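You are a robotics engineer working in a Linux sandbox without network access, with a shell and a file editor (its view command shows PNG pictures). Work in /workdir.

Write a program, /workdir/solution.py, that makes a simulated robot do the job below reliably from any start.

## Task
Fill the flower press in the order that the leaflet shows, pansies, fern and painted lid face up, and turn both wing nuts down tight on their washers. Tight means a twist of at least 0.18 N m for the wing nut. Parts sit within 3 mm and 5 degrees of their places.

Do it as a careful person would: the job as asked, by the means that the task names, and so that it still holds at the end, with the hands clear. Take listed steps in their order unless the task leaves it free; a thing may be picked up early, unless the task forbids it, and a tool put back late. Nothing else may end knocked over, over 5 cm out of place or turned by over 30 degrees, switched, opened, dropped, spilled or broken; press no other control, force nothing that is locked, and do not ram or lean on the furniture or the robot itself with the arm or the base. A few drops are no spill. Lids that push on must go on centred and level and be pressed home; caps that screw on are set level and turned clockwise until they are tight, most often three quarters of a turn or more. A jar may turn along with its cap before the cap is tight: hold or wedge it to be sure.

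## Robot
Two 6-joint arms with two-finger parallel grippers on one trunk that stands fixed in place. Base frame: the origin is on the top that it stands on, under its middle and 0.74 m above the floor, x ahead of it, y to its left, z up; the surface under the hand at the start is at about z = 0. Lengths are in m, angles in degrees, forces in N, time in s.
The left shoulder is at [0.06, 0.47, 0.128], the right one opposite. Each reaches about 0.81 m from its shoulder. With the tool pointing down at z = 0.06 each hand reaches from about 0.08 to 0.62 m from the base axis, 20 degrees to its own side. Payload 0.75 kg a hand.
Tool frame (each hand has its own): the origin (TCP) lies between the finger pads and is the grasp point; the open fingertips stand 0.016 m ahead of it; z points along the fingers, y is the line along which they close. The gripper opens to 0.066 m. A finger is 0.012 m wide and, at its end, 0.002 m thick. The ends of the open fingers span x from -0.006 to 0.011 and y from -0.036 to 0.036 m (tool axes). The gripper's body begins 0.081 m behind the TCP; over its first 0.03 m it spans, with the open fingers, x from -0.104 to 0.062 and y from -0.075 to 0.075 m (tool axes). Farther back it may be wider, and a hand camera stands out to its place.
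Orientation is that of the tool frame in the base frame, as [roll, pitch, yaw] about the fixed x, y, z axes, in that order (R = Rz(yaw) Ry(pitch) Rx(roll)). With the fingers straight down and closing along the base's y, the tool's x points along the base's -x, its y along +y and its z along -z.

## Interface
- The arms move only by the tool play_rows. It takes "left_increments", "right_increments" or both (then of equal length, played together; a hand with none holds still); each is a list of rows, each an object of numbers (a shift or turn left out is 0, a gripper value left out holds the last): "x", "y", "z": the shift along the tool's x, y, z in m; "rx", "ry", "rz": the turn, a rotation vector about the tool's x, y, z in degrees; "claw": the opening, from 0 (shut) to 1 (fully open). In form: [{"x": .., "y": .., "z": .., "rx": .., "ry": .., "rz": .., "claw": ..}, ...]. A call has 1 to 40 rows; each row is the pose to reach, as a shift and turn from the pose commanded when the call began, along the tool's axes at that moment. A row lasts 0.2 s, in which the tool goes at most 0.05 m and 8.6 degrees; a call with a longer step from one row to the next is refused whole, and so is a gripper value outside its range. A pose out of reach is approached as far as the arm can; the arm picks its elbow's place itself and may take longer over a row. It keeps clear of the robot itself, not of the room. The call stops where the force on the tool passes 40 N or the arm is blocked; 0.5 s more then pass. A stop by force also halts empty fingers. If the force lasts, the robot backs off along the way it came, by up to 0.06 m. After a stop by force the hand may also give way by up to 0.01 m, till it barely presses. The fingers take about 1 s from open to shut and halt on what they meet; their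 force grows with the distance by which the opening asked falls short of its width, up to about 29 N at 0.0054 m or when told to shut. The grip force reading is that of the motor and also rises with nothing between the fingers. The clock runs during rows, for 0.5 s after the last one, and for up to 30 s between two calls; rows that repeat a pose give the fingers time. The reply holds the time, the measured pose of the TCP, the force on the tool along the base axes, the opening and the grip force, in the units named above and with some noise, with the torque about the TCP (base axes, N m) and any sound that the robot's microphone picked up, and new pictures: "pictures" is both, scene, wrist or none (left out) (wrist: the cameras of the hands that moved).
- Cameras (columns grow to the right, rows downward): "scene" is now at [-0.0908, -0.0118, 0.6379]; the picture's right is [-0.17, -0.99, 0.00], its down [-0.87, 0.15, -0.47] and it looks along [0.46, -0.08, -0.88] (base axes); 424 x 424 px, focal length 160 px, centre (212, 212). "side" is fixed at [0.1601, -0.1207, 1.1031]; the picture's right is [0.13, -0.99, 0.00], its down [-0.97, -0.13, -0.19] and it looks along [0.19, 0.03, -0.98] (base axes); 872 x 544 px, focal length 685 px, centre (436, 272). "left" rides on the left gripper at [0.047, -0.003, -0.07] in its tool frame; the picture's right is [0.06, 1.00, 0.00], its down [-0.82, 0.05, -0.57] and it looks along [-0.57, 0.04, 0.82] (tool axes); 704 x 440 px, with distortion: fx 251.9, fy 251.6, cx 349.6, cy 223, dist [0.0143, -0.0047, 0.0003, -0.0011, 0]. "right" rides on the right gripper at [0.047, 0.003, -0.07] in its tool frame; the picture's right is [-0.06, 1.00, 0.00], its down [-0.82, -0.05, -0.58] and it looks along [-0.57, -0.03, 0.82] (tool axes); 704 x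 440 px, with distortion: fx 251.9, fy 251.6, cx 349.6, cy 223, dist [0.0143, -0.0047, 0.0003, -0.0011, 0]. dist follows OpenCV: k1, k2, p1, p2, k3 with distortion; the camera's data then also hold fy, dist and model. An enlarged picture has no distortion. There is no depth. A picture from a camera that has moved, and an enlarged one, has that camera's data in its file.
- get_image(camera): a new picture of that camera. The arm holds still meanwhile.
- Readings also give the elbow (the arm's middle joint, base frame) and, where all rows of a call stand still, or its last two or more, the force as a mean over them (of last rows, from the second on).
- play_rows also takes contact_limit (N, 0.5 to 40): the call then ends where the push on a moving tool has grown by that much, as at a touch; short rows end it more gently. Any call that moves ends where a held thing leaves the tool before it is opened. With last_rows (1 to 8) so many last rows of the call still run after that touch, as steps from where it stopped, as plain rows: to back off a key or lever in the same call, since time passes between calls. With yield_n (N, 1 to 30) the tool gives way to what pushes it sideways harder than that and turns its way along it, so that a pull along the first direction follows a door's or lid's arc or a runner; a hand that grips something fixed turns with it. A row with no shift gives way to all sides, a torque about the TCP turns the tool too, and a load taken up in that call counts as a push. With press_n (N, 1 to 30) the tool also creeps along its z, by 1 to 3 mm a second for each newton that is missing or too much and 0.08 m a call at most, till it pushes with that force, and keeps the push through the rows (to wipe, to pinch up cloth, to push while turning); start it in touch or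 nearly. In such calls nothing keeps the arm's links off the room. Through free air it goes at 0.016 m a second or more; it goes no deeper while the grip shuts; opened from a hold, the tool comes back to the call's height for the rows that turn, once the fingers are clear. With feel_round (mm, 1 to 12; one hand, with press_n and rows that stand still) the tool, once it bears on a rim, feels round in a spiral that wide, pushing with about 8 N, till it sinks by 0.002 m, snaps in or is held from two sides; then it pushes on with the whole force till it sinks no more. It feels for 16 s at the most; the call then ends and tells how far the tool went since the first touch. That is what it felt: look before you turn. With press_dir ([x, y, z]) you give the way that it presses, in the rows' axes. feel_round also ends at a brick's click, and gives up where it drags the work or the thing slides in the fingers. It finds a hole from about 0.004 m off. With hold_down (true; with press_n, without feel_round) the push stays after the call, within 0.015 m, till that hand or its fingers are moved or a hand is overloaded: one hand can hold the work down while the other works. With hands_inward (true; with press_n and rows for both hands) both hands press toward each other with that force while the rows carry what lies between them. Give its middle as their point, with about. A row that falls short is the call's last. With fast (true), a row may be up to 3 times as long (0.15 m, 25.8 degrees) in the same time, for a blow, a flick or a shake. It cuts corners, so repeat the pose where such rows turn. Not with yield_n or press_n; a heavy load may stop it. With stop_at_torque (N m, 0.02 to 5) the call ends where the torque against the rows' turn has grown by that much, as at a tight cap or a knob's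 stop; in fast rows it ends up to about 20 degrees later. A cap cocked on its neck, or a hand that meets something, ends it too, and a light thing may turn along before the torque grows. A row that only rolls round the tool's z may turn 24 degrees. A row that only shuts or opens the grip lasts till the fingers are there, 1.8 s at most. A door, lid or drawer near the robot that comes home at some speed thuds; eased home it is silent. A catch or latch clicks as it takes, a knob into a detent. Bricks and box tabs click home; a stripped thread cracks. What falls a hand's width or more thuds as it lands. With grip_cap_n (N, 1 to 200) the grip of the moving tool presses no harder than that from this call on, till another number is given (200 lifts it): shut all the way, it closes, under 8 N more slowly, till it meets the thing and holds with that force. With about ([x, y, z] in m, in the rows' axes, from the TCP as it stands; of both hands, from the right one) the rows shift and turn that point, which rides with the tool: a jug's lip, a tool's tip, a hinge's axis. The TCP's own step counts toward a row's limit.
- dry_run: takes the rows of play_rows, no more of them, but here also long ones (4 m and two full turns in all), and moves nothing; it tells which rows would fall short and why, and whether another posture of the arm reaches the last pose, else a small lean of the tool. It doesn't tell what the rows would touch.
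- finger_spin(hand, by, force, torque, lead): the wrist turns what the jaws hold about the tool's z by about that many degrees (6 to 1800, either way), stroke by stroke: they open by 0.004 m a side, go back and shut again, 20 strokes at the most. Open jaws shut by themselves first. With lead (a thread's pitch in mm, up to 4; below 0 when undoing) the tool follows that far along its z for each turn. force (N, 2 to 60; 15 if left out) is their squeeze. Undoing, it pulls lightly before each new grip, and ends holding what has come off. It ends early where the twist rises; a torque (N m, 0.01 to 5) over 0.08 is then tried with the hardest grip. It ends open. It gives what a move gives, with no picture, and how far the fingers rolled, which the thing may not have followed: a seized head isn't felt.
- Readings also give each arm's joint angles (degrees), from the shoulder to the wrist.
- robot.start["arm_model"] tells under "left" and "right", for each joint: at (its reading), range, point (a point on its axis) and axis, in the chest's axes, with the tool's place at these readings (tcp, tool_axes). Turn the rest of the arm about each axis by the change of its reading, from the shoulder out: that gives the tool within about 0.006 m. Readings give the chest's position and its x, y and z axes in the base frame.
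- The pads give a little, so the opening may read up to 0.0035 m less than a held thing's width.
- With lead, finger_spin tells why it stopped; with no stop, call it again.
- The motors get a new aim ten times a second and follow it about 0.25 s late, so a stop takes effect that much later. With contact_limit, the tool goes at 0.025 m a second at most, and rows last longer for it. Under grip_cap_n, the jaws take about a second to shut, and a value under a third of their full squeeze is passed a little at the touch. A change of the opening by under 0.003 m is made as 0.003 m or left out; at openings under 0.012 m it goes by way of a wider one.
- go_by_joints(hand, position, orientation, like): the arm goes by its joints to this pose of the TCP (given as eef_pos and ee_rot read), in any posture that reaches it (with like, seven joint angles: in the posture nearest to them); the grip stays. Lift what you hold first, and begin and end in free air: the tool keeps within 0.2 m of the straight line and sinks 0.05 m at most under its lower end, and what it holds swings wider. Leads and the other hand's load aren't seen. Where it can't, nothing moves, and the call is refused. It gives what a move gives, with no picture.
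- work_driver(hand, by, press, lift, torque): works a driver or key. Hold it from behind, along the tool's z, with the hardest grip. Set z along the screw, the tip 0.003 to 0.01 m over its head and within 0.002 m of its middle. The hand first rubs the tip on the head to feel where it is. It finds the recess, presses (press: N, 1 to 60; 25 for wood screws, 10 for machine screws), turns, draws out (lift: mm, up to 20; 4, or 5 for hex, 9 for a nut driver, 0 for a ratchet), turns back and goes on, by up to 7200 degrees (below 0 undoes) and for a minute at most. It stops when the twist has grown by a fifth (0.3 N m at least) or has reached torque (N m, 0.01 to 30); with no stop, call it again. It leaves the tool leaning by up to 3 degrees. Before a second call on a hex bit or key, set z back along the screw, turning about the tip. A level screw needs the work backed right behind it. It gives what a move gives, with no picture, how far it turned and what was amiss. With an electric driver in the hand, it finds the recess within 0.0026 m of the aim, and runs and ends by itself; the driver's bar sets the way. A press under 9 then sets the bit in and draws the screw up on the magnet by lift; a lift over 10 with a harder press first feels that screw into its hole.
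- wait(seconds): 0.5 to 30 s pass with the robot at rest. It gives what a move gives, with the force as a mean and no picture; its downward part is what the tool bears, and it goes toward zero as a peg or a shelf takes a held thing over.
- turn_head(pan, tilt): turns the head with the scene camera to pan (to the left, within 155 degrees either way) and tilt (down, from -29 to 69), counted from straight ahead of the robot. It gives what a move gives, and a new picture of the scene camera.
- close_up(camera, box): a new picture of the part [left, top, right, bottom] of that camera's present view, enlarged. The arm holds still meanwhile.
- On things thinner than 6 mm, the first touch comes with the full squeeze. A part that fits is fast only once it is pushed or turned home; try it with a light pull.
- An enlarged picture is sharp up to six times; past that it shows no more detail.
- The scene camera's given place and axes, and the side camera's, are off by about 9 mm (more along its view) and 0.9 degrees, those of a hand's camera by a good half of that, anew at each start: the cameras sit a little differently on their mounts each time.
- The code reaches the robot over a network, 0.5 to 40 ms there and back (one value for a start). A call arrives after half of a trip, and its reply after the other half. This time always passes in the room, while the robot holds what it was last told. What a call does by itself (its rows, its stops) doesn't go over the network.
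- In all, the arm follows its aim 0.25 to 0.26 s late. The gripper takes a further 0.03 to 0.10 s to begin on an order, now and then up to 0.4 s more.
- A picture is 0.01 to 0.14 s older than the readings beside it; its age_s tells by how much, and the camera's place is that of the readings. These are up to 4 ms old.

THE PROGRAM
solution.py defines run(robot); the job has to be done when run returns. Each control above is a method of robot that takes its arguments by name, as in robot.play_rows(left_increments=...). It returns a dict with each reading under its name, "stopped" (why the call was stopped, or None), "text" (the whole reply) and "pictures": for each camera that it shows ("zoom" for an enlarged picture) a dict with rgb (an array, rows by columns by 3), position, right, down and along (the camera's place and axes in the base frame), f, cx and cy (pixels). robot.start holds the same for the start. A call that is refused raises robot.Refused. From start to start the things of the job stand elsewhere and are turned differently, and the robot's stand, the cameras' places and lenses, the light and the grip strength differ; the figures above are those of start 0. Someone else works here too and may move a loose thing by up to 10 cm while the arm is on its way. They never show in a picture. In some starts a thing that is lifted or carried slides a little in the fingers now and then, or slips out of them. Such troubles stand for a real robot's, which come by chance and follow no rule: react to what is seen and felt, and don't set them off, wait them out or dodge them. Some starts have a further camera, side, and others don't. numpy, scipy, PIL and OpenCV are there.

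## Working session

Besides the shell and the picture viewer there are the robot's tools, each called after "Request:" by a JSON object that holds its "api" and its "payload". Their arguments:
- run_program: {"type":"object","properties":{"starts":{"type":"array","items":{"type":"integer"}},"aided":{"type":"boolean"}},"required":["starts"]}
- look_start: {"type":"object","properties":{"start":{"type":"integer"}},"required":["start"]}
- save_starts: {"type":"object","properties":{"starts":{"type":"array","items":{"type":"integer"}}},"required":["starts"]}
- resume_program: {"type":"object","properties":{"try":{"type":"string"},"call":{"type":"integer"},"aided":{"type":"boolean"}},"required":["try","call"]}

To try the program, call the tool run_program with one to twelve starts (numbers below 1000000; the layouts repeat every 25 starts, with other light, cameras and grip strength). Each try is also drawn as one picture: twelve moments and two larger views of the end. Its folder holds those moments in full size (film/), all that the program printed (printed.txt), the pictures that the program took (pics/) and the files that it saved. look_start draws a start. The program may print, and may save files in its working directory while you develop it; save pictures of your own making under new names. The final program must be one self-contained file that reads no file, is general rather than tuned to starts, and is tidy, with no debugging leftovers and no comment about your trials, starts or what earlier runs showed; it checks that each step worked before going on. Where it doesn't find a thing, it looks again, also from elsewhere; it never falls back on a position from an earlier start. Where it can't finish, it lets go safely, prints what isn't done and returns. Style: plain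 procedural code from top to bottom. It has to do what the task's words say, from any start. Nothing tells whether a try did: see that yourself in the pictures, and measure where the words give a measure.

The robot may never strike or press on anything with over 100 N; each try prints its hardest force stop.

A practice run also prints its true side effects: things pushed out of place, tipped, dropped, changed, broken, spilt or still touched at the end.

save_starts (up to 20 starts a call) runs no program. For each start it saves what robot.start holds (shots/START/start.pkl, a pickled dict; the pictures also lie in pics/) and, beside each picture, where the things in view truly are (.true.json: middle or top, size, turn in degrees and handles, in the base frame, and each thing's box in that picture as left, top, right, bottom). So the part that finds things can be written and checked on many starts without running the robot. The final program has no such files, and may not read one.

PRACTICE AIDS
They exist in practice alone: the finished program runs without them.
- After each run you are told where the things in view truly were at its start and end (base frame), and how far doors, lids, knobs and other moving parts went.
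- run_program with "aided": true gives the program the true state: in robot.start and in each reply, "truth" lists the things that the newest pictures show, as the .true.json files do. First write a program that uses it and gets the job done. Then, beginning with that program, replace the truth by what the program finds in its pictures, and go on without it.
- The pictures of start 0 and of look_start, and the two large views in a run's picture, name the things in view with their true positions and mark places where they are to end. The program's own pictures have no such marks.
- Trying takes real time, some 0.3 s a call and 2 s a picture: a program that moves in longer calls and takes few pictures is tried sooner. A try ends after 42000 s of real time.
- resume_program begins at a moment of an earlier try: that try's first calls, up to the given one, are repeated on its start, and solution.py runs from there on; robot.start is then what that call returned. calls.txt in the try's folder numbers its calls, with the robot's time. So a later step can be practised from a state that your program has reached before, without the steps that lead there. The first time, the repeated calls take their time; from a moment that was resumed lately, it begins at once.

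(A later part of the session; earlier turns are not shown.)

View /workdir/runs/054_start5013/film.png

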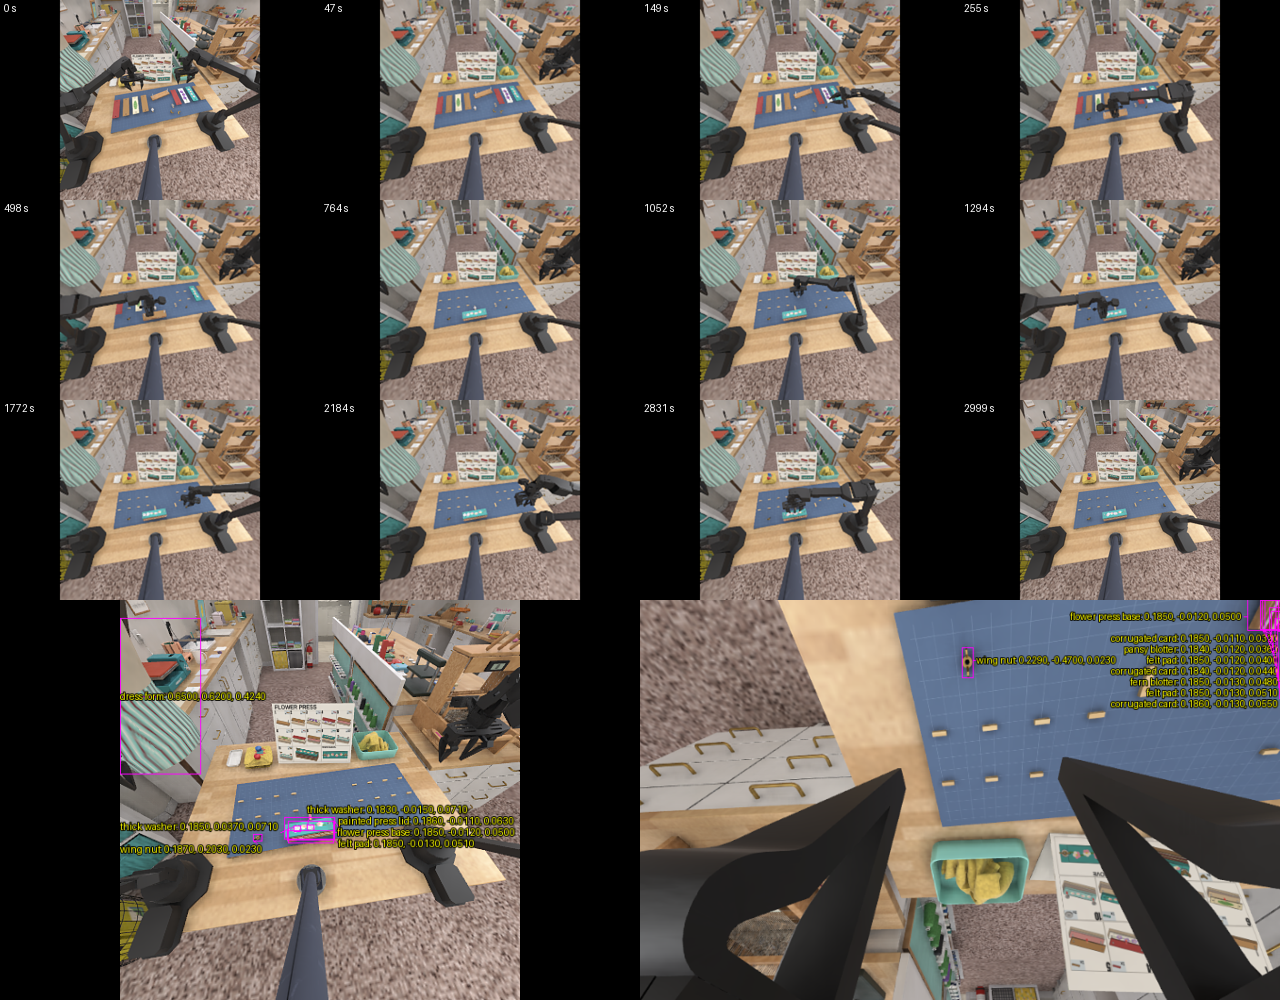

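```bash
cd /workdir; wc -l src/p*.py dev/src_054/*; cat src/p1_core.py
```

```text
   602 src/p1_core.py
   362 src/p2_vision.py
   478 src/p3_hands.py
   464 src/p4_task.py
   602 dev/src_054/p1_core.py
   362 dev/src_054/p2_vision.py
   478 dev/src_054/p3_hands.py
   464 dev/src_054/p4_task.py
  3812 total
"""Fill the flower press in the leaflet's order and turn both wing nuts tight.

Everything is measured in the frame of the project board (x away from the robot, y to the left, z up).
The grid printed on the board tells where a hand camera truly is, and that keeps each arm calibrated.
"""
import cv2
import numpy as np
from scipy import ndimage
from scipy.optimize import least_squares
from scipy.spatial.transform import Rotation

RAD = np.pi / 180
UP = np.array([0.0, 0.0, 1.0])

# The board: height of its top, half size, and the spacing and origin of its grid.
MAT = 0.013
BOARD = np.array([0.19, 0.44])
GRID = 0.0254
GRID_ORIGIN = np.array([-0.160, 0.420])

# The hand: full opening, and the corners of the open fingertips in the tool frame.
OPENING = 0.066
TIP = 0.016
TIP_CORNERS = np.array([[0.0082, -0.033, TIP], [-0.0018, -0.033, TIP], [0.0082, 0.033, TIP], [-0.0018, 0.033, TIP]])

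# How far each joint rests behind its command after moving down or up its range; learnt further at work.
FRICTION_LAG = np.array([[-0.12, -2.2, -0.7, -0.1, -0.17, -0.12], [0.12, -0.15, 0.0, 0.1, 0.17, 0.12]]) * RAD
LAG_RANGE = np.array([0.3, 1.0, 0.7, 0.35, 0.45, 0.4]) * RAD
SHOULDER, ELBOW = np.eye(6)[1:3]

# Spread of an arm's unknown errors: joint zeros, wrist sag, place of its foot, place and turn of its camera.
ERROR_SPREAD = np.r_[0.03, 0.01, 0.01, 0.04, 0.04, 0.04, 0.01, 0.01, 0.02, 0.02, 0.002, [0.006] * 3, [0.008] * 3]


class Setback(Exception):
    """A step did not work out; the message says what was seen or felt."""


# ---------------------------------------------------------------- geometry

def rot_y(a):
    return np.array([[np.cos(a), 0, np.sin(a)], [0, 1, 0], [-np.sin(a), 0, np.cos(a)]])


def rot_z(a):
    return np.array([[np.cos(a), -np.sin(a), 0], [np.sin(a), np.cos(a), 0], [0, 0, 1]])


def turn(vector):
    return cv2.Rodrigues(np.array(vector, float))[0]


def turn_vector(R):
    return Rotation.from_matrix(R).as_rotvec()


def wrap(value, period=2 * np.pi):
    return (value + period / 2) % period - period / 2


def norm(v):
    return np.linalg.norm(v, axis=-1)


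def heading(v):
    return np.arctan2(v[1], v[0])


def tilt_of(R):
    return np.arccos(np.clip(R[2, 2], -1, 1))


def tool_down(yaw, lean=0.0):
    """Tool axes with the camera looking toward yaw and the fingers leaning that way by lean."""
    return rot_z(yaw) @ rot_y(np.pi - lean)


def jacobian(function, x, step=1e-5):
    y = function(x)
    return y, np.column_stack([(function(x + step * e) - y) / step for e in np.eye(len(x))])


# ---------------------------------------------------------------- arm model

def make_arm(start, name):
    model = start["arm_model"][name]
    used = [0, 1, 3, 4, 5, 6]
    shoulder, elbow, wrist = (np.array(model["point"][j]) for j in (1, 3, 5))
    upper = elbow - shoulder
    side = np.sign(shoulder[1])
    outward = rot_z(-side * model["at"][0] * RAD)[:, 0]
    arm = dict(name=name, side=side, shoulder=shoulder + start["chest position"],
               lengths=(norm(upper), norm(wrist - elbow), norm(model["tcp"] - wrist)),
               crook=np.arctan2(upper @ outward, upper[2]) - model["at"][1] * RAD,
               limits=np.array(model["range"])[used] * RAD, lag=FRICTION_LAG.copy(),
               errors=np.zeros(len(ERROR_SPREAD)), spread=np.diag(ERROR_SPREAD ** 2), held=None, calibrated=False)
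    p, R = read_pose(start, name)
    view = make_view(start["pictures"][name])
    arm["mount"] = (R.T @ (view["p"] - p), R.T @ view["R"])
    arm["q"] = inverse(arm, p, R)
    arm["aim"] = arm["q"].copy()
    return arm


def read_pose(reply, name):
    R = Rotation.from_euler("xyz", reply[name + "_ee_rot"], degrees=True).as_matrix()
    return np.array(reply[name + "_eef_pos"], float), R


def forward(arm, q):
    """The pose that the robot reads for joint angles q, in its own frame."""
    upper, fore, hand = arm["lengths"]
    forearm = rot_z(q[0]) @ rot_y(q[1] + q[2])
    R = forearm @ rot_z(q[3]) @ rot_y(q[4]) @ rot_z(q[5])
    elbow = arm["shoulder"] + upper * (rot_z(q[0]) @ rot_y(q[1] + arm["crook"]))[:, 2]
    return elbow + fore * forearm[:, 2] + hand * R[:, 2], R


def inverse(arm, p, R):
    upper, fore, hand = arm["lengths"]
    d = p - hand * R[:, 2] - arm["shoulder"]
    bend = np.arccos(np.clip((d @ d - upper ** 2 - fore ** 2) / (2 * upper * fore), -1, 1))
    lift = np.arctan2(norm(d[:2]), d[2]) - np.arctan2(fore * np.sin(bend), upper + fore * np.cos(bend))
    W = (rot_z(heading(d)) @ rot_y(lift + bend)).T @ R
    return np.array([heading(d), lift - arm["crook"], bend + arm["crook"],
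                     heading(W[:, 2]), tilt_of(W), np.arctan2(W[2, 1], -W[2, 0])])


def joint_errors(q, errors):
    forearm = rot_y(q[1] + q[2]) @ rot_z(q[3])
    moment = np.cross((forearm @ rot_y(q[4]))[:, 2], -UP)
    return errors[:6] + [0, 0, 0, errors[6] * moment @ forearm[:, 2], errors[7] * moment @ forearm[:, 1], 0]


def hand_pose(w, arm, q=None, errors=None):
    """Where the tool truly is, on the board."""
    q = arm["q"] if q is None else q
    errors = arm["errors"] if errors is None else errors
    p, R = forward(arm, q + joint_errors(q, errors))
    origin, axes = w["board"]
    return axes.T @ (p + errors[8:11] - origin), axes.T @ R


def camera_mount(arm, errors):
    return arm["mount"][0] + errors[11:14], turn(errors[14:17]) @ arm["mount"][1]


def camera_pose(w, arm, q, errors):
    p, R = hand_pose(w, arm, q, errors)
    place, axes = camera_mount(arm, errors)
    return p + R @ place, R @ axes


def joints_for(w, arm, p, R):
    """The joint readings at which the tool truly has this pose on the board."""
    origin, axes = w["board"]
    q = inverse(arm, origin + axes @ p - arm["errors"][8:11], axes @ R)
    return q - joint_errors(q, arm["errors"])


def ease(w, arm, p, R):
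    """The angle that is left to the nearest joint limit, stretched elbow or straight wrist."""
    q = joints_for(w, arm, p, R)
    room = np.minimum(q - arm["limits"][:, 0], arm["limits"][:, 1] - q).min() - 4 * RAD
    return min(room, q[2] - arm["crook"] - 16 * RAD, q[4] - 15 * RAD)


def learn(arm, misfit, noise):
    """One Kalman step on the arm's errors, for a misfit that should be zero."""
    y, J = jacobian(misfit, arm["errors"])
    gain = arm["spread"] @ J.T @ np.linalg.inv(J @ arm["spread"] @ J.T + noise)
    arm["errors"] = arm["errors"] - gain @ y
    arm["spread"] = arm["spread"] - gain @ J @ arm["spread"]


# ---------------------------------------------------------------- moving

def take_readings(w, reply):
    for arm in w["arms"]:
        arm["q"] = inverse(arm, *read_pose(reply, arm["name"]))
        arm["joints"] = reply[arm["name"] + "_joint angles"]
        arm["gap"] = reply[arm["name"] + "_finger_gap"]
        arm["torque"] = np.array(reply[arm["name"] + "_ft_torque"])
    return reply


def play(w, arm, poses, claws=None, **options):
    """Send the tool through poses given in the robot's frame."""
    p0, R0 = forward(arm, arm["aim"])
    rows = []
    for i, (p, R) in enumerate(poses):
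        values = np.r_[R0.T @ (p - p0), turn_vector(R0.T @ R) / RAD]
        rows.append(dict(zip(("x", "y", "z", "rx", "ry", "rz"), np.round(values, 6).tolist())))
        if claws is not None:
            rows[-1]["claw"] = float(np.clip(claws[i] / OPENING, 0, 1))
    reply = take_readings(w, w["robot"].play_rows(**{arm["name"] + "_increments": rows}, **options))
    arm["aim"] = arm["q"].copy() if reply["stopped"] else inverse(arm, *poses[-1])
    return reply


def line(arm, start, end, speed):
    """Poses along the straight line between two sets of joint angles, easing in and out."""
    (p0, R0), (p1, _) = forward(arm, start), forward(arm, end)
    parts = [R0] + [forward(arm, start + (end - start) * s)[1] for s in (0.25, 0.5, 0.75, 1)]
    angle = 4 * max(norm(turn_vector(a.T @ b)) for a, b in zip(parts, parts[1:]))
    count = int(np.ceil(1.4 * max(norm(p1 - p0) / (0.2 * speed), angle / (8 * RAD), 0.1)))
    t = np.arange(1, count + 1) / count
    return [(p0 + (p1 - p0) * s, forward(arm, start + (end - start) * s)[1]) for s in t - 0.4 * np.sin(2 * np.pi * t) / (2 * np.pi)]


def drive(w, arm, poses):
    """Play any number of poses, and watch for stops and for the loss of what is held."""
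    while poses:
        turned = np.cumsum([0] + [norm(turn_vector(a[1].T @ b[1])) for a, b in zip(poses, poses[1:40])])
        count = np.searchsorted(turned, 150 * RAD)
        reply, poses = play(w, arm, poses[:count]), poses[count:]
        if reply["stopped"]:
            raise Setback(f"the {arm['name']} arm was stopped: {reply['stopped']}")
        if arm["held"] and arm["gap"] < arm["held"]["gap"] - 0.004:
            raise Setback(f"the {arm['held']['kind']} is no longer between the fingers")


def eased(arm, q, aim):
    """The command aim, but with shoulder and elbow amid their friction at the angles q, where they do not creep."""
    return np.where(SHOULDER + ELBOW, q + arm["lag"].mean(0), aim)


def step_joints(w, arm, goal, speed=0.15, rest=4, free=True):
    """Take up each joint's friction lag, then go straight to goal. In free air, ease off there and learn the lag."""
    need = goal - arm["q"]
    moving = abs(need) > 0.06 * RAD
    way = ((need > 0).astype(int), np.arange(6))
    idle = eased(arm, arm["q"], arm["aim"])
    taut, aim = (np.where(moving, q + arm["lag"][way], idle) for q in (arm["q"], goal))
    poses = line(arm, arm["aim"], taut, 0.23) + line(arm, taut, aim, speed) + [forward(arm, aim)] * rest
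    drive(w, arm, poses + [forward(arm, eased(arm, goal, aim))] * (free and rest > 0))
    if free and rest > 0:
        seen = np.clip(aim - arm["q"], FRICTION_LAG[way] - LAG_RANGE, FRICTION_LAG[way] + LAG_RANGE)
        arm["lag"][way] += moving * 0.4 * (seen - arm["lag"][way])


def reach(w, arm, p, R):
    if ease(w, arm, p, R) < -8 * RAD:
        raise Setback(f"the {arm['name']} arm does not reach {np.round(p, 3)}")
    return joints_for(w, arm, p, R)


def move(w, arm, p, R, speed=0.15, free=True):
    step_joints(w, arm, reach(w, arm, p, R), speed, free=free)


def dipped(w, arm, q, height):
    """The joint angles q, with the shoulder alone turned until the grasp point is at that height."""
    for _ in range(3):
        q = q + SHOULDER * (hand_pose(w, arm, q)[0][2] - height) / norm((forward(arm, q)[0] - arm["shoulder"])[:2])
    return q


def settle(w, arm, p, R, above, within, lever=0.03, slant=1.5 * RAD, tries=14):
    """Come to rest above a pose, so that a dip of the shoulder takes points within lever of the fingertips that close to theirs.

    Small misses are corrected by the wrist alone, which may slant the tool so much. Gives whether it got close enough.
    """
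    def misses(q):
        now, axes = hand_pose(w, arm, dipped(w, arm, q, p[2]))
        return np.r_[(now + TIP * axes[:, 2] - p - TIP * R[:, 2])[:2], turn_vector(axes @ R.T)]

    hover = dipped(w, arm, reach(w, arm, p, R), p[2] + above)
    for count in range(tries + 1):
        miss, J = jacobian(misses, arm["q"])
        level = -0.002 < hand_pose(w, arm)[0][2] - p[2] - above < 0.003
        if level and norm(miss[2:4]) < slant and np.hypot(norm(miss[:2]), lever * miss[4]) < within * (1 + count / 14):
            #D if within < 0.001: say('settled', count, miss[:2] * 1000, miss[2:] / RAD)
            return True
        goal = arm["q"] - np.r_[0, 0, 0, np.linalg.lstsq(J[[0, 1, 4], 3:], miss[[0, 1, 4]], rcond=None)[0]]
        if norm(miss[:2]) > 0.01 or norm(misses(goal)[2:4]) > 0.7 * slant:
            goal = hover
        if count < tries:
            step_joints(w, arm, goal if level else dipped(w, arm, goal, p[2] + above), 0.1)
    #D say('unsettled', miss[:2] * 1000, miss[2:] / RAD)
    return False


def dip(w, arm, height):
    """Go down a short way by the shoulder alone; the other joints rest, and so the line-up is kept."""
    step_joints(w, arm, dipped(w, arm, arm["q"], height), 0.04, free=False)
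    if 0.0012 < hand_pose(w, arm)[0][2] - height < 0.0045:
        drive(w, arm, [forward(arm, arm["aim"] + dipped(w, arm, arm["q"], height) - arm["q"])] * 4)


def roll(w, arm, by, step=22.5 * RAD, **options):
    """Turn the tool about its own axis, clockwise from above if by is positive. Gives why it was stopped, if it was."""
    angles = np.linspace(0, by / RAD, int(np.ceil(abs(by) / step)) + 1)[1:]
    rows = [dict(rz=float(angle)) for angle in np.r_[angles, angles[-1]]]
    reply = take_readings(w, w["robot"].play_rows(**{arm["name"] + "_increments": rows}, **options))
    arm["aim"] = arm["q"].copy() if reply["stopped"] else arm["aim"] + by * np.eye(6)[5]
    return reply["stopped"]


def set_fingers(w, arm, gap, force=200):
    here = forward(arm, eased(arm, arm["q"], arm["aim"]))
    play(w, arm, [here] * 3, [gap] * 3, grip_cap_n=force)


def fix_command(w, arm):
    """Rows count from the commanded pose, which is not read out: in free air, set it to a known one."""
    p, R = forward(arm, arm["aim"])
    angles = Rotation.from_matrix(R).as_euler("xyz", degrees=True)
    try:
        take_readings(w, w["robot"].go_by_joints(hand=arm["name"], position=p.tolist(), orientation=angles.tolist(), like=arm["joints"]))
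    except w["robot"].Refused:
        pass


def park(w, arm):
    """Raise the arm out of the head camera's view, above its own end of the board."""
    p, _ = forward(arm, arm["aim"])
    spot = arm["shoulder"] + [0.18, 0, 0.2]
    if norm(p - spot) > 0.03:
        if p[2] < 0.14:
            rise(w, arm, 0.15)
        drive(w, arm, line(arm, arm["aim"], inverse(arm, spot, tool_down(0)), 0.22))
        fix_command(w, arm)


def rise(w, arm, height):
    """Go up to a height, drawing in toward the shoulder where the arm is too short."""
    p, R = hand_pose(w, arm)
    if p[2] < height - 0.004:
        goal = np.r_[p[:2], height]
        inward = w["board"][1].T @ -rot_z(arm["q"][0])[:, 0]
        while joints_for(w, arm, goal, R)[2] < arm["crook"] + 14 * RAD:
            goal = goal + 0.002 * inward
        step_joints(w, arm, joints_for(w, arm, goal, R), 0.1, rest=0)


# ---------------------------------------------------------------- cameras

def make_view(picture):
    focal = np.array([picture["f"], picture.get("fy", picture["f"])], float)
    centre = np.array([picture["cx"], picture["cy"]], float)
    rgb = np.ascontiguousarray(picture["rgb"], np.uint8)
    if "dist" in picture:
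        K = np.array([[focal[0], 0, centre[0]], [0, focal[1], centre[1]], [0, 0, 1]])
        maps = cv2.initUndistortRectifyMap(K, np.array(picture["dist"], float), None, K, rgb.shape[1::-1], cv2.CV_32FC1)
        rgb = cv2.remap(rgb, *maps, cv2.INTER_CUBIC, borderMode=cv2.BORDER_REPLICATE)
    axes = Rotation.from_matrix(np.column_stack([picture["right"], picture["down"], picture["along"]])).as_matrix()
    return dict(rgb=rgb, focal=focal, centre=centre, p=np.array(picture["position"], float), R=axes)


def project(view, points):
    d = (points - view["p"]) @ view["R"]
    return d[..., :2] / np.maximum(d[..., 2:], 1e-3) * view["focal"] + view["centre"]


def sight_lines(view, pixels):
    d = (pixels - view["centre"]) / view["focal"]
    return np.concatenate([d, np.ones_like(d[..., :1])], -1) @ view["R"].T


def on_level(view, pixels, z):
    d = sight_lines(view, pixels)
    return view["p"] + d * (z - view["p"][2]) / d[..., 2:]


def tones(rgb, blur=1.0):
    """Blueness, greenness and lightness of each pixel, as logarithms."""
    log = np.log(cv2.GaussianBlur(rgb.astype(np.float32), (0, 0), blur) + 4)
    return log[..., 2] - log[..., 0], log[..., 1] - (log[..., 0] + log[..., 2]) / 2, log.mean(-1)


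def mat_pixels(rgb):
    blue, green, light = tones(rgb)
    rough = (blue > 0.15) & (blue < 0.9) & (abs(green) < 0.12) & (light > 4.0)
    if rough.sum() < 500:
        return rough & False
    rough &= blue > 0.7 * np.percentile(blue[rough], 90)
    b, g, l = (np.median(t[rough]) for t in (blue, green, light))
    return (abs(blue - b) < 0.4 * b + 0.02) & (abs(green - g) < 0.05) & (light > l - 0.55) & (light < l + 0.45)


def shrink(mask, by):
    return cv2.erode(mask.astype(np.uint8), np.ones((2 * by + 1,) * 2, np.uint8), borderValue=0) > 0


def grow(mask, by):
    return cv2.dilate(mask.astype(np.uint8), cv2.getStructuringElement(cv2.MORPH_ELLIPSE, (2 * by + 1,) * 2)) > 0


def biggest_outline(mask):
    outlines = cv2.findContours(mask.astype(np.uint8), cv2.RETR_EXTERNAL, cv2.CHAIN_APPROX_NONE)[0]
    if not outlines:
        raise Setback("the picture does not show what was looked for")
    return max(outlines, key=cv2.contourArea)[:, 0]


def grid_points(view):
    """Points on the board's thin light lines, with the direction across each line."""
    mat = shrink(mat_pixels(view["rgb"]), 4)
    if mat.sum() < 500:
        return np.zeros((0, 2)), np.zeros((0, 2))
    gy, gx = np.gradient(cv2.GaussianBlur(view["rgb"].astype(np.float32).mean(-1), (0, 0), 1.3))
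    (gxy, gxx), gyy = np.gradient(gx), np.gradient(gy, axis=0)
    weight = (np.maximum(np.hypot((gxx - gyy) / 2, gxy) - (gxx + gyy) / 2, 0) * mat) ** 2
    angle = np.arctan2(cv2.GaussianBlur(-2 * gxy * weight, (0, 0), 3), cv2.GaussianBlur((gyy - gxx) * weight, (0, 0), 3)) / 2
    nx, ny = np.cos(angle), np.sin(angle)
    crest = -(gxx * nx * nx + 2 * gxy * nx * ny + gyy * ny * ny)
    offset = (gx * nx + gy * ny) / np.maximum(crest, 1e-6)
    found = mat & (abs(offset) < 0.6) & (crest > max(3 * np.median(abs(gxx + gyy)[mat]), 0.15))
    across = np.stack([nx[found], ny[found]], -1)
    pixels = np.argwhere(found)[:, ::-1] + across * offset[found][:, None]
    d = sight_lines(view, pixels)
    steep = d[:, 2] < -0.4 * norm(d)
    return pixels[steep], across[steep]


def grid_coordinates(view, pixels, across):
    """For each line point: the board axis that it marks, its place on it, metres a pixel, and if it lines up."""
    d, R = sight_lines(view, pixels), view["R"]
    slope = (MAT - view["p"][2]) * (R[:2, :2] - d[:, :2, None] / d[:, 2, None, None] * R[2, :2])
    slope = slope / d[:, 2, None, None] / view["focal"][0]
    match = abs(np.einsum("nij,nj->ni", slope, across)) / norm(slope)
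    pick = (np.arange(len(d)), match.argmax(1))
    return pick[1], on_level(view, pixels, MAT)[pick], norm(slope)[pick], match[pick] > 0.96


def level_by_lines(view, pixels, across, spread):
    """The camera's axes from the directions of the longer pieces of line."""
    axis, _, _, good = grid_coordinates(view, pixels, across)
    normals, along, weights = [], [], []
    for a in (0, 1):
        some = pixels[good & (axis == a)]
        columns, rows = np.round(some).astype(int).T
        drawn = np.zeros(view["rgb"].shape[:2], bool)
        drawn[rows, columns] = True
        piece = ndimage.label(grow(drawn, 2))[0][rows, columns]
        for k in np.flatnonzero(np.bincount(piece, minlength=1) >= 14):
            points = some[piece == k]
            _, size, ways = np.linalg.svd(points - points.mean(0), full_matrices=False)
            if size[1] < 0.5 * np.sqrt(len(points)):
                normal = np.cross(*sight_lines(view, points.mean(0) + np.outer([0, 1], ways[0])))
                normals.append(normal / norm(normal))
                along.append(np.eye(3)[1 - a])
                weights.append(1 / ((0.6 / size[0]) ** 2 + 0.004 ** 2))
    change = np.zeros(3)
    for scale in (0.1, 0.06, 0.04, 0.03, 0.02, 0.015, 0.01) if len(normals) > 3 else ():
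        turned = np.array(normals) @ turn(change).T
        miss, J = (turned * along).sum(1), np.cross(turned, along)
        weight = np.array(weights) / (1 + (miss / scale) ** 2) ** 2
        change -= np.linalg.solve(J.T * weight @ J + np.eye(3) / spread ** 2, J.T @ (miss * weight) + change / spread ** 2)
    return turn(change) @ view["R"]


def place_by_grid(view, rough):
    """The view with its camera's true pose and that pose's covariance, or None where too little grid shows."""
    pixels, across = grid_points(view)
    if len(pixels) < 200:
        return None
    fit = dict(view)
    if rough:
        fit["R"] = level_by_lines(view, pixels, across, 0.04)
        axis, place, size, good = grid_coordinates(fit, pixels, across)
        height = view["p"][2] - MAT
        heights = height + np.arange(-0.02, 0.02, 0.0005)
        beats = np.exp(2j * np.pi * np.outer(heights / height, place - view["p"][axis]) / GRID) * good / (1 + (size / 0.0008) ** 2)
        sums = np.array([beats[:, axis == a].sum(1) for a in (0, 1)])
        best = abs(sums).sum(0).argmax()
        shift = wrap(GRID_ORIGIN - np.angle(sums[:, best]) * GRID / (2 * np.pi) - view["p"][:2], GRID)
        fit["p"] = np.r_[view["p"][:2] + shift, MAT + heights[best]]
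    pull = np.diag([1 / 0.001 ** 2] * 3 + [1 / 0.005 ** 2] * 3) * (0.01 if rough else 2)
    for scale in (6, 4, 3, 2, 1.5, 1, 1, 1):
        axis, place, size, good = grid_coordinates(fit, pixels, across)
        d = sight_lines(fit, pixels)
        blur = np.hypot(size, 0.0004)
        miss = wrap(place - GRID_ORIGIN[axis], GRID) / blur
        slide = np.eye(3)[axis] - np.outer(d[np.arange(len(d)), axis] / d[:, 2], UP)
        J = np.c_[slide, np.cross(d, slide) * (MAT - fit["p"][2]) / d[:, 2:]] / blur[:, None]
        good &= size < GRID / 8
        weight = good / (1 + (miss / scale) ** 2) ** 2
        info = J.T * weight @ J + pull
        moved = np.r_[fit["p"] - view["p"], turn_vector(fit["R"] @ view["R"].T)]
        change = -np.linalg.solve(info, J.T @ (miss * weight) + pull @ moved)
        fit["p"], fit["R"] = fit["p"] + change[:3], turn(change[3:]) @ fit["R"]
    on_line = good & (abs(miss) < 1)
    if on_line.sum() < max(150, 0.85 * good.sum()):
        return None
    return dict(fit, spread=10 * np.linalg.inv(info))


def learn_from_view(w, arm, q, view):
    def misfit(errors):
        p, R = camera_pose(w, arm, q, errors)
        return np.r_[p - view["p"], turn_vector(R @ view["R"].T)]

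    arm["spread"][:6, :6] += np.diag([0.0003] * 3 + [0.001] * 3) ** 2
    learn(arm, misfit, view["spread"] + np.diag([0.0001] * 3 + [0.0007] * 3) ** 2)


def hand_picture(w, arm):
    view = make_view(w["robot"].get_image(camera=arm["name"])["pictures"][arm["name"]])
    view["p"], view["R"] = camera_pose(w, arm, arm["q"], arm["errors"])
    return view


def look(w, arm):
    """A picture from the hand, with the camera's pose on the board."""
    take_readings(w, w["robot"].wait(seconds=0.5))
    view = hand_picture(w, arm)
    placed = place_by_grid(view, False) or place_by_grid(view, True)
    if placed and norm(placed["p"] - view["p"]) < 0.008:
        learn_from_view(w, arm, arm["q"], placed)
        view["p"], view["R"] = camera_pose(w, arm, arm["q"], arm["errors"])
    return view


def calibrate_hand(w, arm):
    """Learn the arm's errors from its fingertips and from the grid, as seen in several postures."""
    side, shots = arm["side"], []
    arm.update(errors=np.zeros(len(ERROR_SPREAD)), spread=np.diag(ERROR_SPREAD ** 2))
    for x, y, z, yaw, lean in ((-0.17, 0.30, 0.19, 0, 0), (-0.09, 0.27, 0.15, 100, 0), (-0.10, 0.20, 0.15, 30, 25),
                               (-0.14, 0.24, 0.15, 170, 0), (-0.10, 0.20, 0.15, -20, 0)):
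        move(w, arm, np.array([x, side * y, z]), tool_down(-side * yaw * RAD, lean * RAD), speed=0.2)
        take_readings(w, w["robot"].wait(seconds=0.5))
        shots.append((arm["q"], hand_picture(w, arm)))

    # The fingers are what stays dark in all of the pictures.
    grey = np.sort([view["rgb"].max(-1) for _, view in shots], axis=0)[-2].astype(np.float32)
    grey = cv2.resize(cv2.GaussianBlur(grey, (0, 0), 0.5), None, fx=4, fy=4, interpolation=cv2.INTER_CUBIC)
    middle, low = 4 * (shots[0][1]["centre"] + [0, 60]).astype(int)
    dark = grey < (np.median(grey[:low // 2]) + np.percentile(grey[low:], 25)) / 2
    corners = []
    for inward, left in ((1, 0), (-1, middle)):
        outline = (biggest_outline(dark[:low, left:left + middle]) + [left, 0] + 0.5) / 4 - 0.5
        corners += [outline[(outline @ way).argmax()] for way in ([inward * 0.85, -0.55], [inward, 0.12])]

    def corner_misfit(errors):
        place, axes = camera_mount(arm, errors)
        return (project(dict(shots[0][1], p=place, R=axes), TIP_CORNERS) - corners).ravel()

    for blur in (6, 1):
        learn(arm, corner_misfit, blur ** 2 * np.diag([0.5, 1, 0.5, 2.5] * 2) ** 2)

    # The board's corner in the first picture tells which line of the grid is which.
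    used = 0
    for q, view in shots:
        view["p"], view["R"] = camera_pose(w, arm, q, arm["errors"])
        placed = place_by_grid(view, True)
        if placed and not used:
            rim = on_level(placed, biggest_outline(shrink(grow(shrink(mat_pixels(view["rgb"]), 2), 4), 1)), MAT)
            corner = np.array([np.percentile(rim[:, 0], 1), side * np.percentile(side * rim[:, 1], 99)])
            placed["p"][:2] += GRID * np.round((BOARD * [-1, side] - corner) / GRID)
        if placed:
            learn_from_view(w, arm, q, dict(placed, spread=placed["spread"] * 100))
            learn_from_view(w, arm, q, placed)
            used += 1
        elif not used:
            break
    if used < 3:
        raise Setback(f"the {arm['name']} hand's camera does not show the board's grid")
    arm["calibrated"] = True


def head_picture(w, corners):
    """An enlarged picture from the head that takes in these points of the board."""
    pixels = project(w["head"], corners)
    middle, half = (pixels.min(0) + pixels.max(0)) / 2, np.ptp(pixels, axis=0).max() / 2 + 2
    size = np.array(w["head"]["rgb"].shape[1::-1])
    half = min(half, size.min() / 2)
    middle = np.clip(middle, half, size - half)
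    reply = w["robot"].close_up(camera="scene", box=np.round(np.r_[middle - half, middle + half]).astype(int).tolist())
    return dict(make_view(reply["pictures"]["zoom"]), p=w["head"]["p"], R=w["head"]["R"])


def find_board(w):
    """Find the board by its outline, and from then on place the head camera relative to it."""
    pan, tilt = w["head poses"].pop(0)
    w["head poses"].append((pan, tilt))
    w["head"] = make_view(take_readings(w, w["robot"].turn_head(pan=pan, tilt=tilt))["pictures"]["scene"])
    rim = on_level(w["head"], biggest_outline(grow(shrink(mat_pixels(w["head"]["rgb"]), 1), 3)), MAT)
    middle = (rim.min(0) + rim.max(0)) / 2
    view = head_picture(w, middle + np.array([[x, y, 0] for x in (-0.24, 0.26) for y in (-0.52, 0.52)]))
    mat = mat_pixels(view["rgb"])
    near = abs(on_level(view, np.indices(mat.shape)[::-1].transpose(1, 2, 0), MAT) - middle)[..., :2] < BOARD + 0.07
    whole = np.zeros(mat.shape, np.uint8)
    cv2.fillPoly(whole, [biggest_outline(grow(shrink(mat & near.all(-1), 1), 8))], 1)
    cv2.fillPoly(whole, [cv2.convexHull(np.argwhere(grow(shrink(mat, 1), 2) & (whole > 0))[:, ::-1])], 2)
    outline = biggest_outline(whole == 2).astype(float)
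    (x, y), _, angle = cv2.minAreaRect(on_level(view, outline, MAT)[:, :2].astype(np.float32))
    origin, axes = np.array([x, y, 0]), rot_z(wrap(angle, 90) * RAD)

    def placed(change):
        return dict(view, p=axes.T @ (view["p"] - origin) + change[:3], R=turn(change[3:]) @ axes.T @ view["R"])

    def misfit(change):
        beyond = (abs(on_level(placed(change), outline, MAT)[:, :2]) - BOARD).max(1)
        return np.r_[beyond / 0.002, change / 0.02]

    fit = least_squares(misfit, np.zeros(6), loss="cauchy", x_scale=0.01)
    if np.mean(abs(fit.fun) < 2) < 0.7:
        raise Setback("the head camera does not show the project board")
    w["board"] = (origin, axes)
    w["head"].update(p=placed(fit.x)["p"], R=placed(fit.x)["R"])
```

```bash
cd /workdir; cat src/p2_vision.py
```

```text
# ---------------------------------------------------------------- the parts

def block(x, y, z):
    return np.array([[a, b, c] for a in x for b in y for c in z], float)


def disc(radius, z, x=0.0, count=24):
    angles = np.arange(count) * 2 * np.pi / count
    return np.array([[x + radius * np.cos(a), radius * np.sin(a), c] for a in angles for c in z])


def plate(thickness, *colours):
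    rims = [disc(0.004, [thickness], x) for x in (-STUD, STUD)]
    return dict(solids=[block(np.linspace(-0.095, 0.095, 11), (-0.027, 0.027), (0, thickness))], rims=rims, width=0.054,
                height=thickness, colours=colours, cell=0.002, rests=[(0, rot_z(a * RAD)) for a in range(0, 180, 4)])


# Each part has its origin in the middle of its underside. A rest is a height and turn at which it is looked for.
RISER = 0.021
STUD, STUD_TOP = 0.08, 0.074
HUB = 0.0069
WING = np.array([[6.8, 3.2], [14, 6.2], [17.6, 15.1], [14.8, 19.8], [10.3, 18.8], [5.3, 10.2]]) / 1000
NUT_RESTS = ([(0, rot_z(a * RAD)) for a in range(0, 180, 15)]
             + [(z, rot_z(a * RAD) @ rot_y(pitch * RAD) @ rot_z(roll * RAD)) for a in range(0, 360, 15)
                for z, pitch, roll in ((HUB, 90, -16), (HUB, 90, 0), (HUB, 90, 16), (0.0102, 115, 0))])
PARTS = {
    "base": dict(plate(0.0165, "wood"), rims=[]),
    "card": plate(0.004, "wood"),
    "felt": plate(0.004, "red"),
    "pansies": plate(0.004, "pale", "purple"),
    "fern": plate(0.004, "pale", "leaf"),
    "lid": plate(0.012, "teal", "petal"),
    "washer": dict(solids=[disc(0.012, [0.003])], rims=[disc(0.0038, [0.003])], width=0.024, height=0.003, colours=("steel",),
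                   cell=0.001, rests=[(0, np.eye(3))]),
    "nut": dict(solids=[disc(HUB, (0, 0.0096))] + [np.array([[x, s * r, z] for r, z in WING for x in (-0.0015, 0.0015)]) for s in (-1, 1)],
                rims=[], width=2 * WING[2, 0], height=WING[:, 1].max(), colours=("brass",), cell=0.001, rests=NUT_RESTS),
    "studs": dict(solids=[np.r_[disc(0.0029, np.linspace(0.054, STUD_TOP - 0.0015, 3), x), disc(0.0019, [STUD_TOP], x)]
                          for x in (-STUD, STUD)],
                  rims=[disc(0.0022, [STUD_TOP], x) for x in (-STUD, STUD)], colours=("steel",), open_below=0.056),
}
PRINTS = dict(pansies="purple", fern="leaf", lid="petal")

# The layers in the leaflet's order, and the press as one body at each stage of its filling.
LEAFLET = ["card", "pansies", "felt", "card", "fern", "felt", "card", "lid"]
STAGES = ["base"] + [f"press filled to layer {n + 1}" for n in range(len(LEAFLET))]
for below, stage, layer in zip(STAGES, STAGES[1:], LEAFLET):
    PARTS[stage] = dict(plate(PARTS[below]["height"] + PARTS[layer]["height"]), rims=[],
                        colours={*PARTS[below]["colours"], *PARTS[layer]["colours"]})
FILLED = STAGES[-1]


def is_plate(kind):
    return kind not in ("washer", "nut")


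def placed_solids(kind, p, R):
    return [p + solid @ R.T for solid in PARTS[kind]["solids"]]


def finger_solids(gap):
    return [np.r_[block((-0.002, 0.0082), side * (gap / 2 + np.array([0, 0.002])), [TIP]),
                  block((-0.026, 0.032), side * (gap / 2 + np.array([0, 0.009])), [-0.045]),
                  block((-0.02, 0.02), [side * (gap / 2 + 0.024)], (-0.045, -0.065))] for side in (-1, 1)]


# ---------------------------------------------------------------- finding and measuring parts

def ramp(value, low, high):
    return np.clip((value - low) / (high - low), 0, 1)


def study(view, camera):
    """Add to a view how well each pixel fits each colour, judged against the board as this camera shows it."""
    mat = shrink(mat_pixels(view["rgb"]), 2)
    blue, green, light = tones(view["rgb"], 0.7)
    if mat.mean() > 0.08 or "mat" not in camera:
        camera["mat"] = [np.median(t[mat]) for t in (blue, green, light)]
    blue, green, light = (t - m for t, m in zip((blue, green, light), camera["mat"]))
    warm, cool, lit = ramp(blue, -0.5, -0.68), ramp(blue, -0.3, -0.1), ramp(light, -1.2, -0.8)
    grey = ramp(blue, -0.12, -0.26) * ramp(blue, -0.72, -0.58) * ramp(abs(green), 0.16, 0.09)
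    view["colours"] = dict(
        mat=ramp(np.hypot(blue, 2 * green), 0.34, 0.18),
        wood=warm * ramp(abs(green - 0.05), 0.18, 0.11) * lit,
        brass=ramp(blue, -0.35, -0.55) * ramp(green + 0.1 * blue, -0.02, 0.02) * ramp(green, 0.36, 0.28),
        red=warm * ramp(green, -0.1, -0.2),
        teal=cool * ramp(green, 0.12, 0.24),
        purple=cool * ramp(green, -0.08, -0.18),
        leaf=ramp(blue, -0.28, -0.42) * ramp(green, 0.16, 0.26),
        pale=ramp(blue, -0.12, -0.24) * ramp(blue, -0.78, -0.66) * ramp(light, 0.28, 0.44),
        petal=ramp(green, 0.14, 0.06) * ramp(light, 0.2, 0.4),
        steel=grey * ramp(light, -0.8, -0.5))
    view["light"], view["blue"] = light, blue
    beyond = abs(on_level(view, np.indices(mat.shape)[::-1].transpose(1, 2, 0), MAT)[..., :2]) > BOARD - 0.003
    view["table"] = beyond.any(-1) & (view["colours"]["wood"] > 0.3)
    view["smooth"] = cv2.GaussianBlur(view["rgb"].astype(np.float32), (0, 0), 0.6)
    view["seen"] = shrink(np.ones(mat.shape, bool), 3)
    return view


def hull(view, solid):
    """The corners of a convex solid that make its outline in a view, in order, and their pixels."""
    solid = solid[(solid - view["p"]) @ view["R"][:, 2] > 0.008]
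    pixels = project(view, solid)
    order = cv2.convexHull(pixels.astype(np.float32), returnPoints=False)[:, 0] if len(solid) > 2 else []
    return solid[order], pixels[order]


def silhouette(view, solids):
    mask = np.zeros(view["rgb"].shape[:2], np.uint8)
    for solid in solids:
        pixels = hull(view, solid)[1]
        if len(pixels):
            cv2.fillConvexPoly(mask, np.round(pixels * 8).astype(np.int32), 1, shift=3)
    return mask > 0


def without(view, solids):
    return dict(view, seen=view["seen"] & ~grow(silhouette(view, solids), 3))


def sample(image, pixels):
    pixels = pixels.astype(np.float32)
    return cv2.remap(image.astype(np.float32, copy=False), pixels[..., 0], pixels[..., 1], cv2.INTER_LINEAR)


def likeness(view, kind):
    return np.max([view["colours"][colour] for colour in PARTS[kind]["colours"]], axis=0)


def level_grid(centre, half, cell, z):
    x, y = (c + cell * np.arange(-round(h / cell), round(h / cell) + 1) for c, h in zip(centre, half))
    return np.stack(np.broadcast_arrays(x[None], y[:, None], z), -1)


def search(view, kind, centre, half, least):
    """Rough poses, with their scores, at which a part lying at centre's height and within half of it matches the view."""
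    part = PARTS[kind]
    cell, level = part["cell"], centre[2] + (0.008 if kind == "nut" else part["height"])
    pad = int(max(norm(solid).max() for solid in part["solids"]) * 1.15 / cell) + 5
    grid = level_grid(centre[:2], np.array([half, half]) + pad * cell, cell, level)
    pixels = project(view, grid)
    seen = sample(view["seen"] & ~(view["table"] & ("wood" in part["colours"])), pixels)
    match = seen * (2 * sample(likeness(view, kind), pixels) - 1)
    if (match > 0).sum() < 60:
        return []
    ray = np.r_[centre[:2], level] - view["p"]
    found = []
    for lift, R in part["rests"]:
        z, inside = centre[2] + lift, np.zeros((2 * pad + 1,) * 2, np.uint8)
        for k, solid in enumerate(part["solids"] + part["rims"]):
            solid = solid @ R.T + z * UP
            flat = (solid[:, :2] - np.outer(solid[:, 2] - level, ray[:2] / ray[2])) / cell + pad
            cv2.fillConvexPoly(inside, cv2.convexHull(np.round(flat * 8).astype(np.int32)), int(k < len(part["solids"])), shift=3)
        ring = grow(inside, 3) & (inside == 0)
        pattern = (inside / inside.sum() - ring / ring.sum()).astype(np.float32)
        score = cv2.matchTemplate(match, pattern, cv2.TM_CCORR) / np.maximum(cv2.matchTemplate(seen, abs(pattern), cv2.TM_CCORR), 1.3)
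        peaks = (score > least) & (score == cv2.dilate(score, np.ones((9, 9), np.uint8)))
        found += [(score[i, j], np.r_[grid[i + pad, j + pad, :2], z], R) for i, j in np.argwhere(peaks)]
    return sorted(found, key=lambda f: -f[0])


def outline(view, kind, p, R):
    """Points along the part's visible outline, and the way out of the part in the picture."""
    part = PARTS[kind]
    loops = [hull(view, solid) for solid in placed_solids(kind, p, R)]
    count = len(loops)
    loops += [hull(view, p + rim @ R.T) for rim in part["rims"]]
    points, ways = [np.zeros((0, 3))], [np.zeros((0, 2))]
    for k, (corners, pixels) in enumerate(loops):
        if len(corners) < 3:
            continue
        sides = np.roll(pixels, -1, 0) - pixels
        ends = np.r_[0, np.cumsum(np.minimum(norm(sides), 900))]
        marks = np.arange(0.5, ends[-1], 4 if count == 1 and k == 0 and ends[-1] > 400 else 1.2)
        i = np.searchsorted(ends, marks) - 1
        some = corners[i] + (np.roll(corners, -1, 0) - corners)[i] * ((marks - ends[i]) / np.diff(ends)[i])[:, None]
        way = sides[i][:, ::-1] * [1, -1] / norm(sides[i])[:, None] * (1 if k < count else -1)
        keep = (some - p) @ R[:, 2] > part.get("open_below", -1)
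        for _, other in loops[:k] + loops[k + 1:count] if k < count else ():
            if len(other) > 2:
                outward = (np.roll(other, -1, 0) - other)[:, ::-1] * [1, -1]
                keep &= (((project(view, some) + 1.5 * way)[:, None] - other) * outward).sum(-1).max(1) > 0
        points.append(some[keep])
        ways.append(way[keep])
    points, ways = np.concatenate(points), np.concatenate(ways)
    shown = sample(view["seen"], project(view, points)[None])[0] > 0.9 if len(points) else []
    return points[shown], ways[shown]


def edges(view, like, pixels, ways, span):
    """How far along each way the part's edge lies, and how clear that edge is."""
    steps = np.arange(-span - 3, span + 3.1, 0.5)
    lines = pixels[:, None] + steps[:, None] * ways[:, None]
    colour, like, seen = sample(view["smooth"], lines), sample(like, lines), sample(view["seen"], lines)
    slope = norm(np.gradient(colour, 0.5, axis=1)) / (colour.mean(-1).mean(1, keepdims=True) + 20)
    slope = ndimage.gaussian_filter1d(slope, 1, axis=1)
    like = ndimage.uniform_filter1d(like, 4, axis=1)
    before, after, middle = like[:, 2:-10], like[:, 10:-2], slope[:, 6:-6]
    crest = (middle >= slope[:, 5:-7]) & (middle > slope[:, 7:-5]) & (seen[:, 6:-6] > 0.9)
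    clear = crest * np.sqrt(middle) * ramp(middle, 0.015, 0.04) * (0.1 + before) * (0.3 + np.maximum(before - after, 0))
    rows, best = np.arange(len(lines)), (clear * np.exp(-0.7 * (steps[6:-6] / span) ** 2)).argmax(1)
    a, b, c = (slope[rows, best + 6 + k] for k in (-1, 0, 1))
    offset = steps[best + 6] + 0.5 * np.clip((c - a) / (2 * np.maximum(2 * b - a - c, 1e-9)), -0.5, 0.5)
    return offset, np.minimum(clear[rows, best] / 0.2, 1)


def freedom(x=0.0, z=0.0, tilt=0.0, yaw=0.0):
    """The ways in which a pose may be off, as columns: shift, and turn about the part's origin."""
    return np.diag([x, x, z, tilt * RAD, tilt * RAD, yaw * RAD])


def fit_outline(view, kind, p, R, free, slack):
    """Fit a pose that is within about slack of the part to its edges. Gives the pose and the share of edge found."""
    like, amounts, start = likeness(view, kind), np.zeros(free.shape[1]), (p, R)
    widest = float(np.clip(slack * view["focal"][0] / norm(p - view["p"]), 3, 24))
    share = 0.0
    for span in np.round(np.r_[np.geomspace(widest, 3, 5), 2.5, 2.5] * 2) / 2:
        points, ways = outline(view, kind, p, R)
        if len(points) < 20:
            return p, R, 0.0
        own, pixels = (points - p) @ R, project(view, points)
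        offset, clear = edges(view, like, pixels, ways, span)
        for scale in span * np.array([0.8, 0.5, 0.3]):
            d = (p + own @ R.T - view["p"]) @ view["R"]
            pull = np.c_[ways, -(ways * d[:, :2]).sum(1) / d[:, 2]] @ view["R"].T * view["focal"][0] / d[:, 2:]
            J = np.c_[pull, np.cross(own @ R.T, pull)] @ free
            miss = offset - ((project(view, p + own @ R.T) - pixels) * ways).sum(1)
            weight = clear / (1 + (miss / scale) ** 2) ** 2 / (6 * scale ** 2)
            amounts += np.linalg.solve(J.T * weight @ J + np.eye(len(amounts)), J.T @ (miss * weight) - amounts)
            change = free @ amounts
            p, R = start[0] + change[:3], turn(change[3:]) @ start[1]
        share = np.mean((abs(miss) < 1.3) * ramp(clear, 0.1, 0.4))
    return p, R, share


def overlap(view, kind, p, R):
    """How well the part's colour fills its outline and ends there: 1 at best."""
    inside = silhouette(view, placed_solids(kind, p, R))
    ring = grow(inside, int(np.clip(0.003 * view["focal"][0] / norm(p - view["p"]), 2, 8))) & ~inside & view["seen"]
    ring &= ~(view["table"] & ("wood" in PARTS[kind]["colours"]))
    inside &= view["seen"]
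    if min(inside.sum(), ring.sum()) < 30:
        return 0.0
    like = likeness(view, kind)
    return like[inside].mean() - like[ring].mean()


def mean_in(view, image, solids):
    inside = silhouette(view, solids) & view["seen"]
    return image[inside].mean() if inside.sum() > 3 else np.nan


def shows_hole(view, kind, p, R, x):
    """Whether the part's colour gives way at one of its holes; None where that is out of sight."""
    z = [PARTS[kind]["height"]]
    hole, face = (project(view, p + disc(radius, z, x) @ R.T)[None] for radius in (0.0015, 0.008))
    if sample(view["seen"], hole).min() < 0.9:
        return None
    change = [np.median(sample(image, face)) - np.percentile(sample(image, hole), 25) for image in (view["light"], likeness(view, kind))]
    return bool(max(change) > 0.25)


def is_flower(view, p):
    """Whether what looks like a washer is a flower of the lid's painting, with a yellow eye."""
    eye, petals, paint = (project(view, p + disc(radius, [0.003]))[None] for radius in (0.0015, 0.008, 0.016))
    yellow = np.percentile(sample(view["blue"], eye), 25) < np.median(sample(view["blue"], petals)) - 0.05
    return yellow and sample(view["colours"]["teal"], paint).mean() > 0.15


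def shows_studs(view, kind, p, R):
    heights = (PARTS[kind]["height"] + 0.002, max(MAT + STUD_TOP - p[2] - 0.006, 0.018))
    shafts = [mean_in(view, view["colours"]["steel"], [p + disc(0.002, heights, x) @ R.T]) for x in (-STUD, STUD)]
    return any(share > 0.4 for share in shafts) and not any(share < 0.2 for share in shafts)


def is_genuine(view, kind, p, R):
    """Tell a part from other things of its colour and size: by its face, its studs or its holes."""
    part = PARTS[kind]
    if not is_plate(kind):
        return kind == "nut" or (not is_flower(view, p) and shows_hole(view, kind, p, R, 0) is not False)
    middle = [p + block((-0.05, 0.05), (-0.015, 0.015), [part["height"]]) @ R.T]
    if kind in PRINTS and not mean_in(view, view["colours"][PRINTS[kind]], middle) > 0.12:
        return False
    if kind in ("card", "felt") and mean_in(view, view["colours"]["pale"], middle) > 0.3:
        return False
    if kind in STAGES:
        return kind == FILLED or shows_studs(view, kind, p, R)
    return any(shows_hole(view, kind, p, R, x) for x in (-STUD, STUD))


def around(p, by):
    return [p + by * np.array(way) for way in ([0, 0, 0], [1, 0, 0], [-1, 0, 0], [0, 1, 0], [0, -1, 0])]


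def fit_aslant(view, kind, p, R):
    """Fits, with their scores, of a layer that looks to be at this pose but has one long edge propped up."""
    fits = []
    for roll in (-30, -15, 15, 30):
        A = R @ turn([roll * RAD, 0, 0])
        guess = view["p"] + (p - view["p"]) * (MAT + 0.003 + 0.027 * abs(A[2, 1]) - view["p"][2]) / (p[2] - view["p"][2])
        place, axes, share = fit_outline(view, kind, guess, A, freedom(0.008, 0.006, 7, 6), 0.01)
        fits.append((place, axes, (overlap(view, kind, place, axes) + share) / 2 - 0.02))
    return fits


def measure(view, kind, centre, half):
    """The parts of a kind that a view shows within half of centre, each with its fitted pose and a score."""
    found, tried = [], []
    for _, p, R in search(view, kind, centre, half, 0.3):
        middle = p + R[:, 2] * PARTS[kind]["height"] / 2
        if sum(norm(middle - other) < PARTS[kind]["width"] / 2 for other in tried) >= (4 if kind == "nut" else 1):
            continue
        tried.append(middle)
        free = freedom(0.006, 0.006, 3, 6)
        if kind in STAGES:
            _, p, R = (search(view, kind, p, 0.02, 0.3) + [(0, p, R)])[0]
        if kind == "nut":
            free = np.c_[freedom(0.003, 0.0003, 1.5, 10), np.r_[0, 0, 0, 15 * RAD * R[:, 2]]]
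        guesses = [p, p - 0.008 * R[:, 0], p + 0.008 * R[:, 0]] if is_plate(kind) else around(p, 0.0015)
        slack = 3 * PARTS[kind]["cell"]
        place, axes, share = max((fit_outline(view, kind, guess, R, free, slack) for guess in guesses), key=lambda fit: fit[2])
        fits = [(place, axes, (overlap(view, kind, place, axes) + share) / 2)]
        if kind in LEAFLET and fits[0][2] < 0.95:
            fits += fit_aslant(view, kind, p, R)
        p, R, score = max(fits, key=lambda fit: fit[2])
        if score > 0.4 and is_genuine(view, kind, p, R):
            found.append(dict(kind=kind, p=p, R=R, score=score))
    return distinct(found)


def middle_of(thing):
    return thing["p"] + thing["R"][:, 2] * PARTS[thing["kind"]]["height"] / 2


def spine(thing):
    """Points along the middle of a part; all of it lies within about half its width of them."""
    reach = 0.07 * is_plate(thing["kind"])
    return middle_of(thing) + np.outer(np.linspace(-reach, reach, 15), thing["R"][:, 0])


def apart(a, b):
    return norm(spine(a)[:, None, :2] - spine(b)[:, :2]).min()


def distinct(things):
    kept = []
    for thing in sorted(things, key=lambda t: -t["score"]):
        if all(apart(thing, other) > PARTS[thing["kind"]]["width"] / 2 for other in kept):
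            kept.append(thing)
    return kept


def scan(views, kind, level):
    """All parts of a kind that lie at about that height on the board or by its near edge, in pictures of its two halves."""
    tiles = [(0, 0.22, 0.25)] if is_plate(kind) else [(x, y, 0.08) for x in (-0.3, -0.15, 0, 0.15) for y in (0.075, 0.225, 0.375)]
    found = [thing for view, side in zip(views, (1, -1)) for x, y, half in tiles
             for thing in measure(view, kind, np.array([x, side * y, level]), half)]
    stands_out = "wood" not in PARTS[kind]["colours"]
    return distinct([thing for thing in found if (abs(middle_of(thing)[:2]) < BOARD).all()
                     or stands_out and thing["score"] > 0.7 and (abs(middle_of(thing)[:2] + [0.065, 0]) < BOARD + [0.065, 0.03]).all()])
```

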